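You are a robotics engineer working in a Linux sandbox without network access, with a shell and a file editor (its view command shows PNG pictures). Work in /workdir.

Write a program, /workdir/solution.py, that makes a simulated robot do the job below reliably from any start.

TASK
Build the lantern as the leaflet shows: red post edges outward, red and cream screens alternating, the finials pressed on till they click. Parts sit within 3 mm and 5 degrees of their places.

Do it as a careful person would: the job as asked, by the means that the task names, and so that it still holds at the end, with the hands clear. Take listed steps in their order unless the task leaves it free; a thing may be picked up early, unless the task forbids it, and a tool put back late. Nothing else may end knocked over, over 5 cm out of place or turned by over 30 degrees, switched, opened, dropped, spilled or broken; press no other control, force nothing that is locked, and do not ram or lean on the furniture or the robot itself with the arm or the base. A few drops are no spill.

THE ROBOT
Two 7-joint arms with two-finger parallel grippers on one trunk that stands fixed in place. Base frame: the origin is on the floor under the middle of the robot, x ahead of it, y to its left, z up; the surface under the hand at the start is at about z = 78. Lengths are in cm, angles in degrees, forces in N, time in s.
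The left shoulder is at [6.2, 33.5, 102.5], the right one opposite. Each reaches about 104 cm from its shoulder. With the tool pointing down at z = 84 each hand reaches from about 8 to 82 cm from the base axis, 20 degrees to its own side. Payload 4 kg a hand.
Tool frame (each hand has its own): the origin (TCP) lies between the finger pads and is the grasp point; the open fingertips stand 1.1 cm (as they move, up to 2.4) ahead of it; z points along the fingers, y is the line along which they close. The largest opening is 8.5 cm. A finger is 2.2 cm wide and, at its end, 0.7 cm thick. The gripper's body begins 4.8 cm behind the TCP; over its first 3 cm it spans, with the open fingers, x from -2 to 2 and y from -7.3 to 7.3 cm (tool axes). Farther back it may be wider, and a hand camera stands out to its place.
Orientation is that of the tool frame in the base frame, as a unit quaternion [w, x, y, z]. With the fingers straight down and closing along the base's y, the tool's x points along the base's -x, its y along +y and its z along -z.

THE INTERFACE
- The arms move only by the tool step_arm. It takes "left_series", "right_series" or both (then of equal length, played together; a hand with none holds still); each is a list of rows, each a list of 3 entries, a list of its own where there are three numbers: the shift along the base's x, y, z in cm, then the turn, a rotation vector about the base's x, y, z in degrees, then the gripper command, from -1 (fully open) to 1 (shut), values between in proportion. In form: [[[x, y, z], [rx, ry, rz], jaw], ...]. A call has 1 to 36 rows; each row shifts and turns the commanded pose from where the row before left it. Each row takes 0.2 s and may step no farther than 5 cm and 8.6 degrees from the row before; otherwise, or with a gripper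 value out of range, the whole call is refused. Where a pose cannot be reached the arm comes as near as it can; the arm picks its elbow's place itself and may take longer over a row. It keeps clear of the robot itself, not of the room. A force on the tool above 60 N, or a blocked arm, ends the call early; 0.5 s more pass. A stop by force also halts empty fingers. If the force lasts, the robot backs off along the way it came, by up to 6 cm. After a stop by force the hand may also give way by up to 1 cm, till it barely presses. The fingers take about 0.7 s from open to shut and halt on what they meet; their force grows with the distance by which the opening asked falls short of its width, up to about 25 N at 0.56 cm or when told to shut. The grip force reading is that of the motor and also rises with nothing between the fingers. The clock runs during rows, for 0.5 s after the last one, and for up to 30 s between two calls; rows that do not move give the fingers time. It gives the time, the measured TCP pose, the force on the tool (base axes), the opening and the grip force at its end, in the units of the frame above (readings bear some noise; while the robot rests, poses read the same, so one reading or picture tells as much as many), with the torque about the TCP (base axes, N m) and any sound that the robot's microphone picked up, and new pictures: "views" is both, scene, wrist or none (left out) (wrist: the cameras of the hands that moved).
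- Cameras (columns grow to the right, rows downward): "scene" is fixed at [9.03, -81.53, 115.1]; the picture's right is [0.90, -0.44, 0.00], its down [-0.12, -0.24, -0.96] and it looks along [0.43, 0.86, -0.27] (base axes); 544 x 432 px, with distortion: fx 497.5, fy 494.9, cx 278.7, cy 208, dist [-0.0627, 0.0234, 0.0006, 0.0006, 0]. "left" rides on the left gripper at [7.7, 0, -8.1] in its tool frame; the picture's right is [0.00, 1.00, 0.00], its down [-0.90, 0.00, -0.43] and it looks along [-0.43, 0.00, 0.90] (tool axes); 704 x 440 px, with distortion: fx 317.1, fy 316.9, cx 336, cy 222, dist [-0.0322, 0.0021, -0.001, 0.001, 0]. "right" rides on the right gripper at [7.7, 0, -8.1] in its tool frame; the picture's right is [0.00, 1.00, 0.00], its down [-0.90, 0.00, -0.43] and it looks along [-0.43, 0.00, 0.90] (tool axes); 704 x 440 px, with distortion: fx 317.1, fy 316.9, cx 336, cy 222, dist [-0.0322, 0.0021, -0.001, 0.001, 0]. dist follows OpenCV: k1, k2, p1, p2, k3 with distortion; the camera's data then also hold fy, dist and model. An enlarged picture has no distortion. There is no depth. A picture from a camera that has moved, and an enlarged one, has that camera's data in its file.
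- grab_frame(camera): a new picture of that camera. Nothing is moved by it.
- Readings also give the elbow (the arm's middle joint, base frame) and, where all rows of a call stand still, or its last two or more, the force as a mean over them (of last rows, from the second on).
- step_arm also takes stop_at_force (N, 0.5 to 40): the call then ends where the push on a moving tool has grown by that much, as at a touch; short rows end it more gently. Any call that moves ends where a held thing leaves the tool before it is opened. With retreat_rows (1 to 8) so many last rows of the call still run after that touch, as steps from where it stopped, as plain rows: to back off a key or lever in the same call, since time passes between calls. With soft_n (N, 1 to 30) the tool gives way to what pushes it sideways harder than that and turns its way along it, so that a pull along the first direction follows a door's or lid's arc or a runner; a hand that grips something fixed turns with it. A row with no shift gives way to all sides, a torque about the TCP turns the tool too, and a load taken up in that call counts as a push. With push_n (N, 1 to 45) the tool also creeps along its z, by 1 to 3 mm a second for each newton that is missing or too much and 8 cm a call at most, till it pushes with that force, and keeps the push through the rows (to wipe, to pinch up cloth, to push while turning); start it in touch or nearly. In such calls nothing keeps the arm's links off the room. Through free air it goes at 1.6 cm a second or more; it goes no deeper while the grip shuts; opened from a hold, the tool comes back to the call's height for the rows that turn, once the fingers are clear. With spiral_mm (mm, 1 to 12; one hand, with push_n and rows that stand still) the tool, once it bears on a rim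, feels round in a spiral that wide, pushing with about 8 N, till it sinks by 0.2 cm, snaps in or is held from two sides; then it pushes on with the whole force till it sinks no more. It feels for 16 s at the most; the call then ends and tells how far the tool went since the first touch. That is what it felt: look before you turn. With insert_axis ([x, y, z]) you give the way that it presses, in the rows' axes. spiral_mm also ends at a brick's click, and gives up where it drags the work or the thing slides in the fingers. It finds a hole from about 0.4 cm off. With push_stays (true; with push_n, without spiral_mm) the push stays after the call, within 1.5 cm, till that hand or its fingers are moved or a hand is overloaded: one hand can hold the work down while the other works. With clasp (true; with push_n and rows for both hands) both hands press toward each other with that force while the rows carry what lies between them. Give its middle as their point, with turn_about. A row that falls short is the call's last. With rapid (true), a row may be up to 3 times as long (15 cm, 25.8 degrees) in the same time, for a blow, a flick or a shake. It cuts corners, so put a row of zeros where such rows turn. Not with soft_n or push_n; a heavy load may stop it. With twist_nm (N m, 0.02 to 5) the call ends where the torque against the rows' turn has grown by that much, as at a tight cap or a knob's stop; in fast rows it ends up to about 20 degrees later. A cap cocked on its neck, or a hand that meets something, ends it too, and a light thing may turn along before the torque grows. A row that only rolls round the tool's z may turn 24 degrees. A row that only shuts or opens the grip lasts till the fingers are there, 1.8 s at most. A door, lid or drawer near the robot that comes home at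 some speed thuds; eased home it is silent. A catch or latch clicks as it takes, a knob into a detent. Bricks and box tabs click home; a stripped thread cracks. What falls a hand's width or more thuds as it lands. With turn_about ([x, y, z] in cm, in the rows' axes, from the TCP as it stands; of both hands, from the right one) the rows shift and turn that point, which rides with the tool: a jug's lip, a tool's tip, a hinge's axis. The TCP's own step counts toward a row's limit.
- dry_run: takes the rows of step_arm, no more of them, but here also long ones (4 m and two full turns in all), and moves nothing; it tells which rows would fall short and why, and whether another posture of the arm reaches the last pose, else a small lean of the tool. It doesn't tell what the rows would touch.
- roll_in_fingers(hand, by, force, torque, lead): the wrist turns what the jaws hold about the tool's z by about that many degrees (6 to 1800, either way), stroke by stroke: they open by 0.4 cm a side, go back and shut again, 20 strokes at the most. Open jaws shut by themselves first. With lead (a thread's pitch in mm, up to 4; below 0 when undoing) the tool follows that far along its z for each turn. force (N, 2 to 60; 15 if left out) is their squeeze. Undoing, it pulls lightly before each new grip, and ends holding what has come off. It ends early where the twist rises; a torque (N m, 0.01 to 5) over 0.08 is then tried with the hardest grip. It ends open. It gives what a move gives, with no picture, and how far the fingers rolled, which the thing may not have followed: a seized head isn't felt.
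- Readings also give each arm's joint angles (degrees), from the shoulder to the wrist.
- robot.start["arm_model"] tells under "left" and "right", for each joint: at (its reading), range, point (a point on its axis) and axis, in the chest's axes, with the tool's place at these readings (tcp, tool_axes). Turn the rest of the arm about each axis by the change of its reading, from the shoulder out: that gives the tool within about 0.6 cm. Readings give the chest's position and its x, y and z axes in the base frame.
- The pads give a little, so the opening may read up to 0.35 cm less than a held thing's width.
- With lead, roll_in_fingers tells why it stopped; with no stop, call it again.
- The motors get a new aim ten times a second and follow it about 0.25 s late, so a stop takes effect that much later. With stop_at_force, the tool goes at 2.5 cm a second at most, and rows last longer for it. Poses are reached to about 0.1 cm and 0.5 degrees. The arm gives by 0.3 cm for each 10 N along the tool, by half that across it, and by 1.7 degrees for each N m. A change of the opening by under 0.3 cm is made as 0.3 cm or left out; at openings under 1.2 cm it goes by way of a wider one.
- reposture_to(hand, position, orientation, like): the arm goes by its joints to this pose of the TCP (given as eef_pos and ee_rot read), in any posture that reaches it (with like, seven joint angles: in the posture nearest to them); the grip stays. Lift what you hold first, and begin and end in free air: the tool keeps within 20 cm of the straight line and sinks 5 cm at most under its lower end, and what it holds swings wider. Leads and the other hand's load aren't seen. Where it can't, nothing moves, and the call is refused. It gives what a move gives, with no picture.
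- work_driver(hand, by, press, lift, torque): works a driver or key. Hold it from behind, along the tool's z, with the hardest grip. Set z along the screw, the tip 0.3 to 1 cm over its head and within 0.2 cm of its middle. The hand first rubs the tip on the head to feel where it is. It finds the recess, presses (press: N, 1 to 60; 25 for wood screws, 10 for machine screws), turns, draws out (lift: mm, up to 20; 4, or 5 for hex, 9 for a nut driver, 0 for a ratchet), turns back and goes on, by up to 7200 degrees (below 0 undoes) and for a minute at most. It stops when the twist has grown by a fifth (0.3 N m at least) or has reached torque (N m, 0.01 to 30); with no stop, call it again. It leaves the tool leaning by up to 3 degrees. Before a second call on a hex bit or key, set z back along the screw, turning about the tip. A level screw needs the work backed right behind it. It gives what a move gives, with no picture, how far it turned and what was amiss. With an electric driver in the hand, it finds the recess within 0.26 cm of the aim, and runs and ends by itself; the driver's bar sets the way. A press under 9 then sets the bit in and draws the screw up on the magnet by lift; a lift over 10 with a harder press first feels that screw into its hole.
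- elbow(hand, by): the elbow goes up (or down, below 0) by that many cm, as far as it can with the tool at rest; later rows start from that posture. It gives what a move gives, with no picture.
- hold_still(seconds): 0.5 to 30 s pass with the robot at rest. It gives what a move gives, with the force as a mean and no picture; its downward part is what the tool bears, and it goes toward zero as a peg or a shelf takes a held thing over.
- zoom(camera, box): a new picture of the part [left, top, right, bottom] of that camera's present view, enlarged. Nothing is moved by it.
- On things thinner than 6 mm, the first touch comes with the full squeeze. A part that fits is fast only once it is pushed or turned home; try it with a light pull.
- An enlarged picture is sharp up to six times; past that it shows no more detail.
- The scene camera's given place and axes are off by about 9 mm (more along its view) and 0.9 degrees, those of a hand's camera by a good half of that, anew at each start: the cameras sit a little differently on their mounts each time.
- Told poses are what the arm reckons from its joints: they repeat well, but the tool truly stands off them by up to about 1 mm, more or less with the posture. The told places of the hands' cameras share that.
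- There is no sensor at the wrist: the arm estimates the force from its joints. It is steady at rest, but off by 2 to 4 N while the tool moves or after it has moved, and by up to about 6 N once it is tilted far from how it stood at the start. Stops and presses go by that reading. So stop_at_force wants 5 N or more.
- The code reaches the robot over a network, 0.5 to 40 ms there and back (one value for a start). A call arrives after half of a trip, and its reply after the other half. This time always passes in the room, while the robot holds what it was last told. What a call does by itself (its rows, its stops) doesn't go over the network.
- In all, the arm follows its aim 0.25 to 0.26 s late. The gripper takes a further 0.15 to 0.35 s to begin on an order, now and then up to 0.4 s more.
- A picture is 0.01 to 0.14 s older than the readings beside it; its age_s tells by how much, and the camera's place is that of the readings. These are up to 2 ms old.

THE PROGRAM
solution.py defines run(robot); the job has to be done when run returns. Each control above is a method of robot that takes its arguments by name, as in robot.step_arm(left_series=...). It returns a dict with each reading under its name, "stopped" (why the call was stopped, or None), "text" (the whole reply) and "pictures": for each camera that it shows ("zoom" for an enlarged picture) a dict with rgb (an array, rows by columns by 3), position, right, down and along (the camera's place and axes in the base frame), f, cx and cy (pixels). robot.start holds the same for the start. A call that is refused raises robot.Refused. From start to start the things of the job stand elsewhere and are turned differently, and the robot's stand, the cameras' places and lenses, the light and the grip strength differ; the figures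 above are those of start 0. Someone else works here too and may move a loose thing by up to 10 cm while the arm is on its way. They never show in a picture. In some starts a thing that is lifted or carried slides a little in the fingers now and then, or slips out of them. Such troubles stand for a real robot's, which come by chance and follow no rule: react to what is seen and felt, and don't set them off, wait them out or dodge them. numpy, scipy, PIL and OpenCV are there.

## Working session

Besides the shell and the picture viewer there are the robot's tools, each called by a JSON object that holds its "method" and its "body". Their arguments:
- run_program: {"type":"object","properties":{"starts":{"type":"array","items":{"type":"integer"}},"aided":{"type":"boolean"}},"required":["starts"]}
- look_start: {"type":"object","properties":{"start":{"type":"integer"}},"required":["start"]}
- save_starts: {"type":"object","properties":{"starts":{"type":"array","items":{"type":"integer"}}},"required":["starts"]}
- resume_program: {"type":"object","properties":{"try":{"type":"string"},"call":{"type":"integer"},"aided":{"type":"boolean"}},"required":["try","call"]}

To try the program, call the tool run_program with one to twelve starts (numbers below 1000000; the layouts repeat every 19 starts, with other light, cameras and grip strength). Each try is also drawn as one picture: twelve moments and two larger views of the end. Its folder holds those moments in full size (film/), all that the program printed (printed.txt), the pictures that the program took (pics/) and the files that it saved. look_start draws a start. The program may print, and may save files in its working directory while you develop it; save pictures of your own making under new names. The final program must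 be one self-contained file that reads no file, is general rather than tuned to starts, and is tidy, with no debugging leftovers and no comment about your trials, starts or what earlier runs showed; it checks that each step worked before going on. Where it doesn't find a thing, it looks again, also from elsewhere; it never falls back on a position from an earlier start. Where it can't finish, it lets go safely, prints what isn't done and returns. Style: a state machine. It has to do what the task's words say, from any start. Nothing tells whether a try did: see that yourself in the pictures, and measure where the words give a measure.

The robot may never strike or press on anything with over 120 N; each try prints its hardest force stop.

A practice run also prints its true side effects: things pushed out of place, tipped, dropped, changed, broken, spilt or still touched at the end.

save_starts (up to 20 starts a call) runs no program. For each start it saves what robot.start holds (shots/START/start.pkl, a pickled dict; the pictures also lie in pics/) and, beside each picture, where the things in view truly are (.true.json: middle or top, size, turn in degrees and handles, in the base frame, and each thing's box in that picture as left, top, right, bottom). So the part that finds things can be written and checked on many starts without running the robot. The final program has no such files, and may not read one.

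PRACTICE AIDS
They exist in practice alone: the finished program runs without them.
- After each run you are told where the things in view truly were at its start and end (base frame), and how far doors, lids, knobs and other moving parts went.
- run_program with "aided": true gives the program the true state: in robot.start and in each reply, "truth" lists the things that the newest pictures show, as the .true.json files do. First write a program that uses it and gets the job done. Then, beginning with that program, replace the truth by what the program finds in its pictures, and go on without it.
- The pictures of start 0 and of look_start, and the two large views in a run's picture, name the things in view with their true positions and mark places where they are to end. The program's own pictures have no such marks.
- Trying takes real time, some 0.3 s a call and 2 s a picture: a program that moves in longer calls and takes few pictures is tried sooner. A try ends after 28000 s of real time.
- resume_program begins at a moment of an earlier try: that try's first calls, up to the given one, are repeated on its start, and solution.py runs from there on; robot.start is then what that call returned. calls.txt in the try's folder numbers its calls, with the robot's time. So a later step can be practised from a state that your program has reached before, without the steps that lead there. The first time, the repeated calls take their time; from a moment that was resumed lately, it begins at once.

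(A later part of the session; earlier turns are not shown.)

View /workdir/runs/036_start120/film.png

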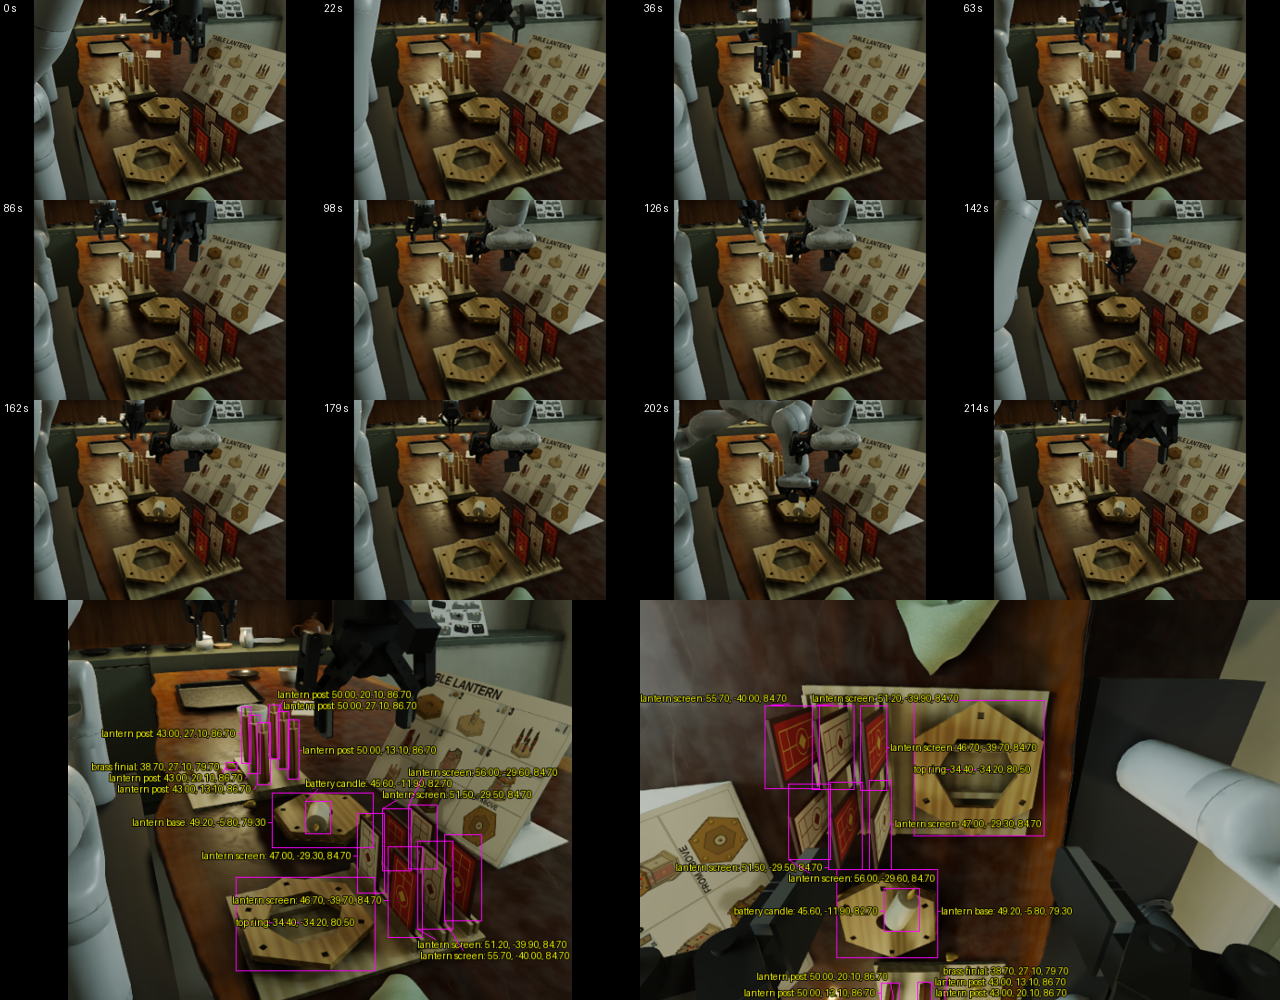

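View /tmp/e1.png

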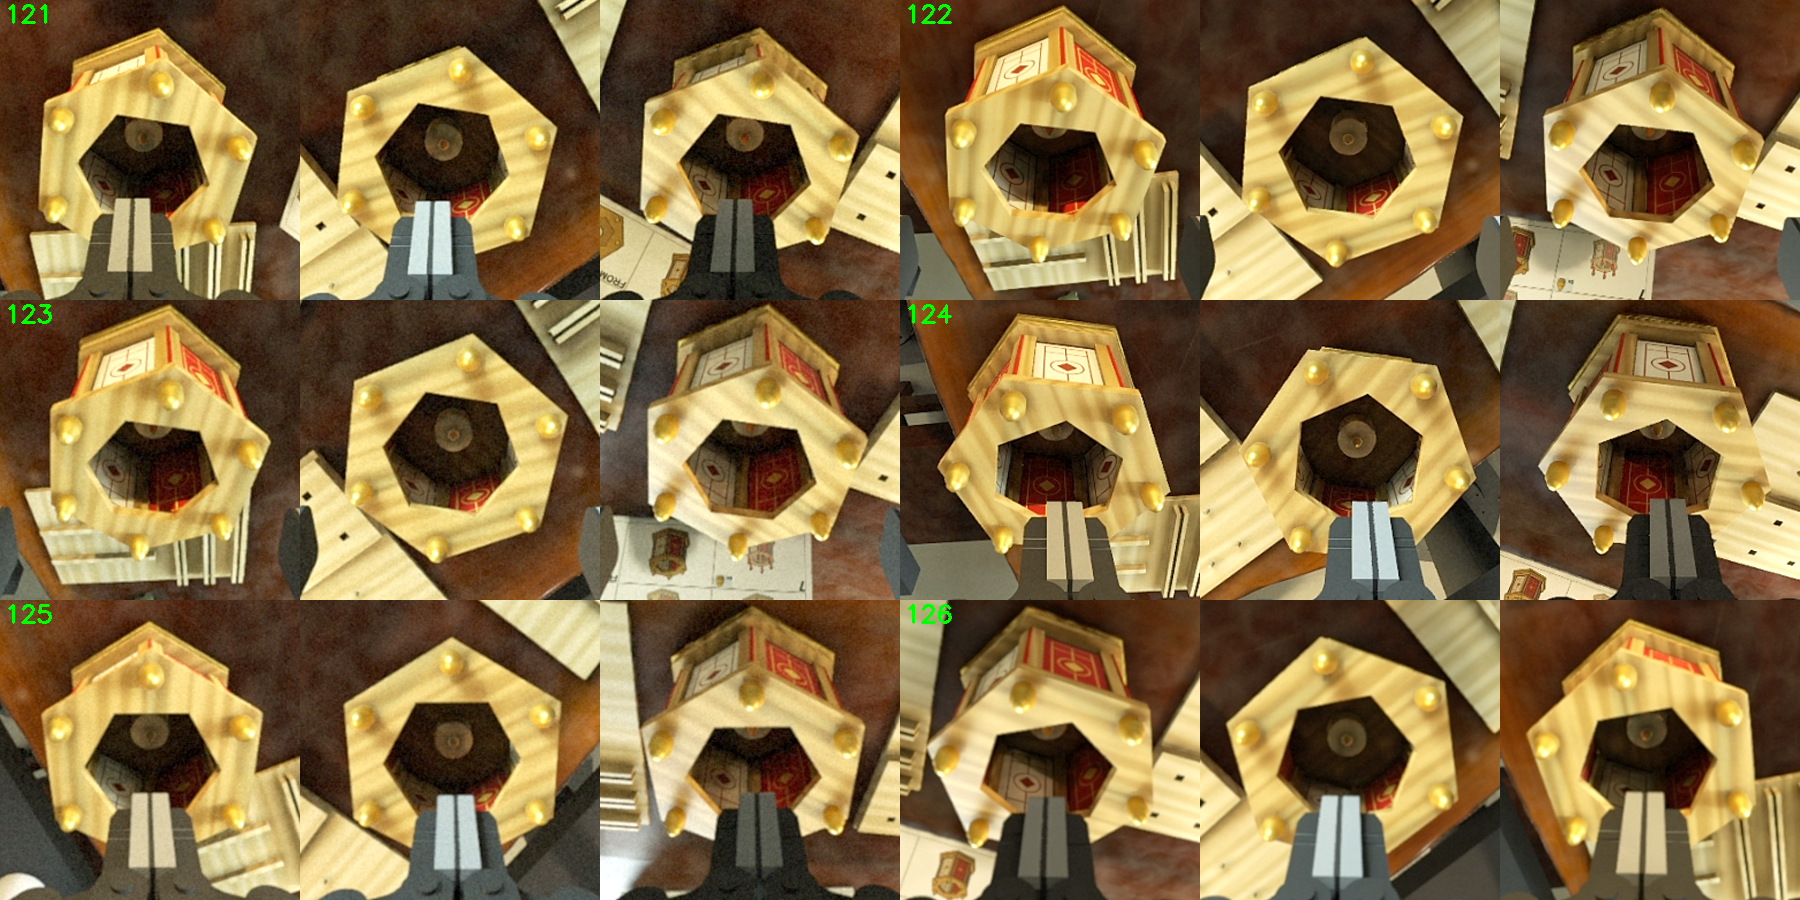

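View /tmp/e2.png

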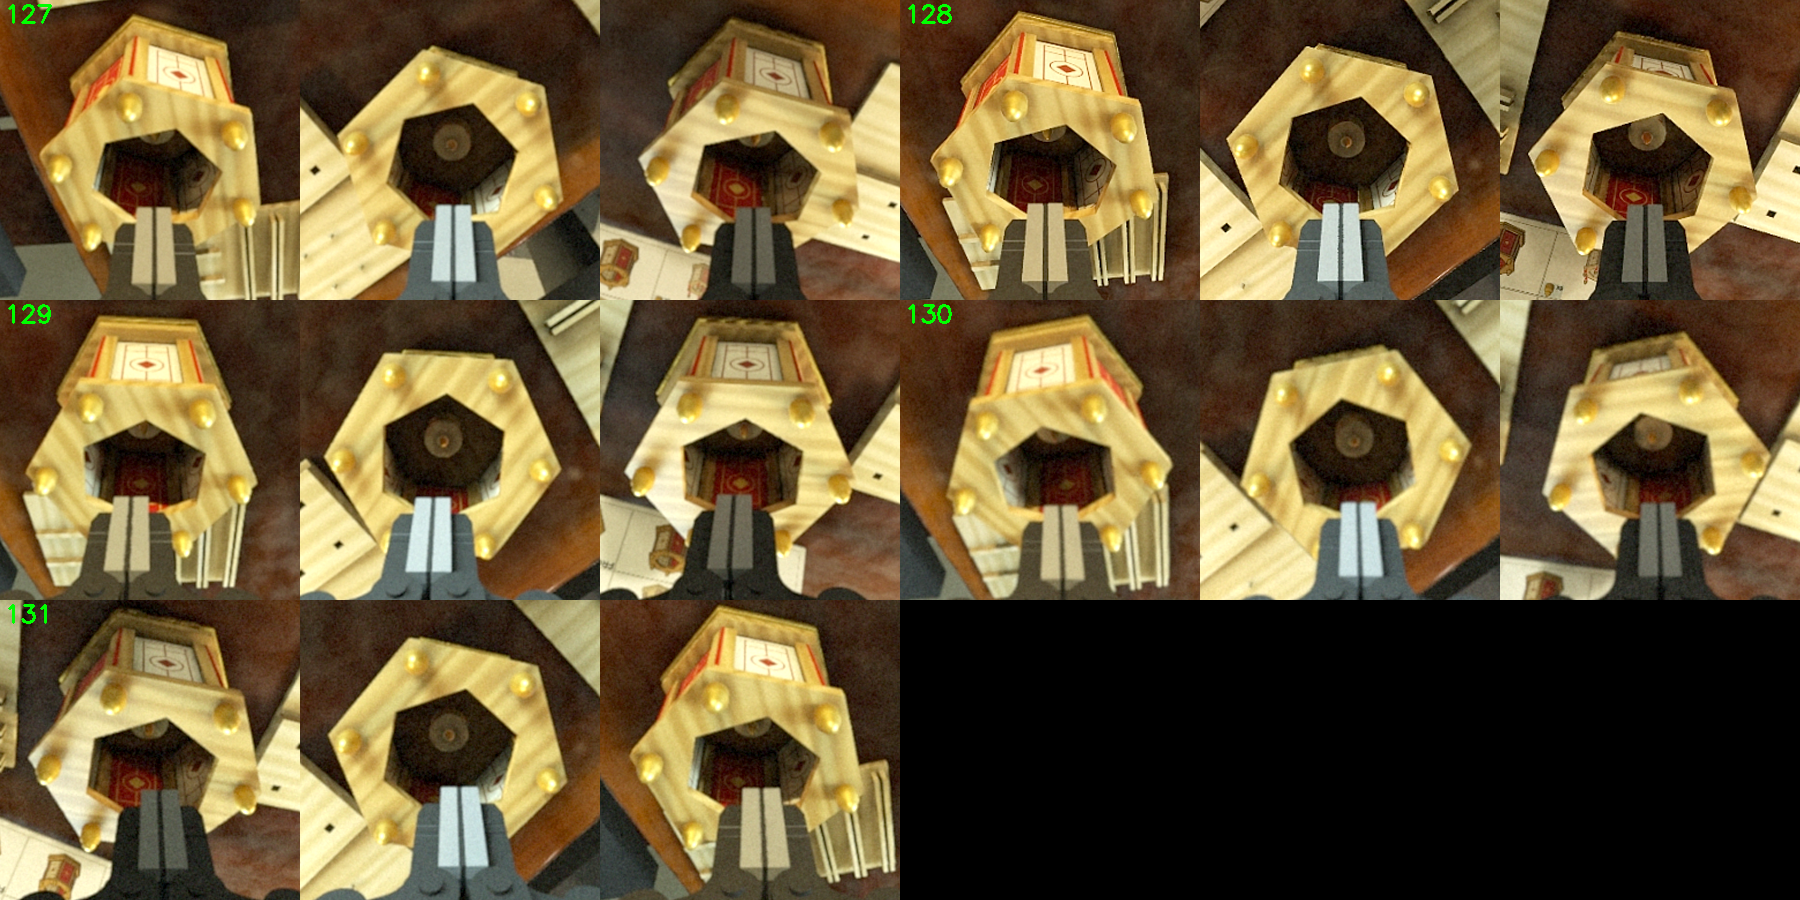

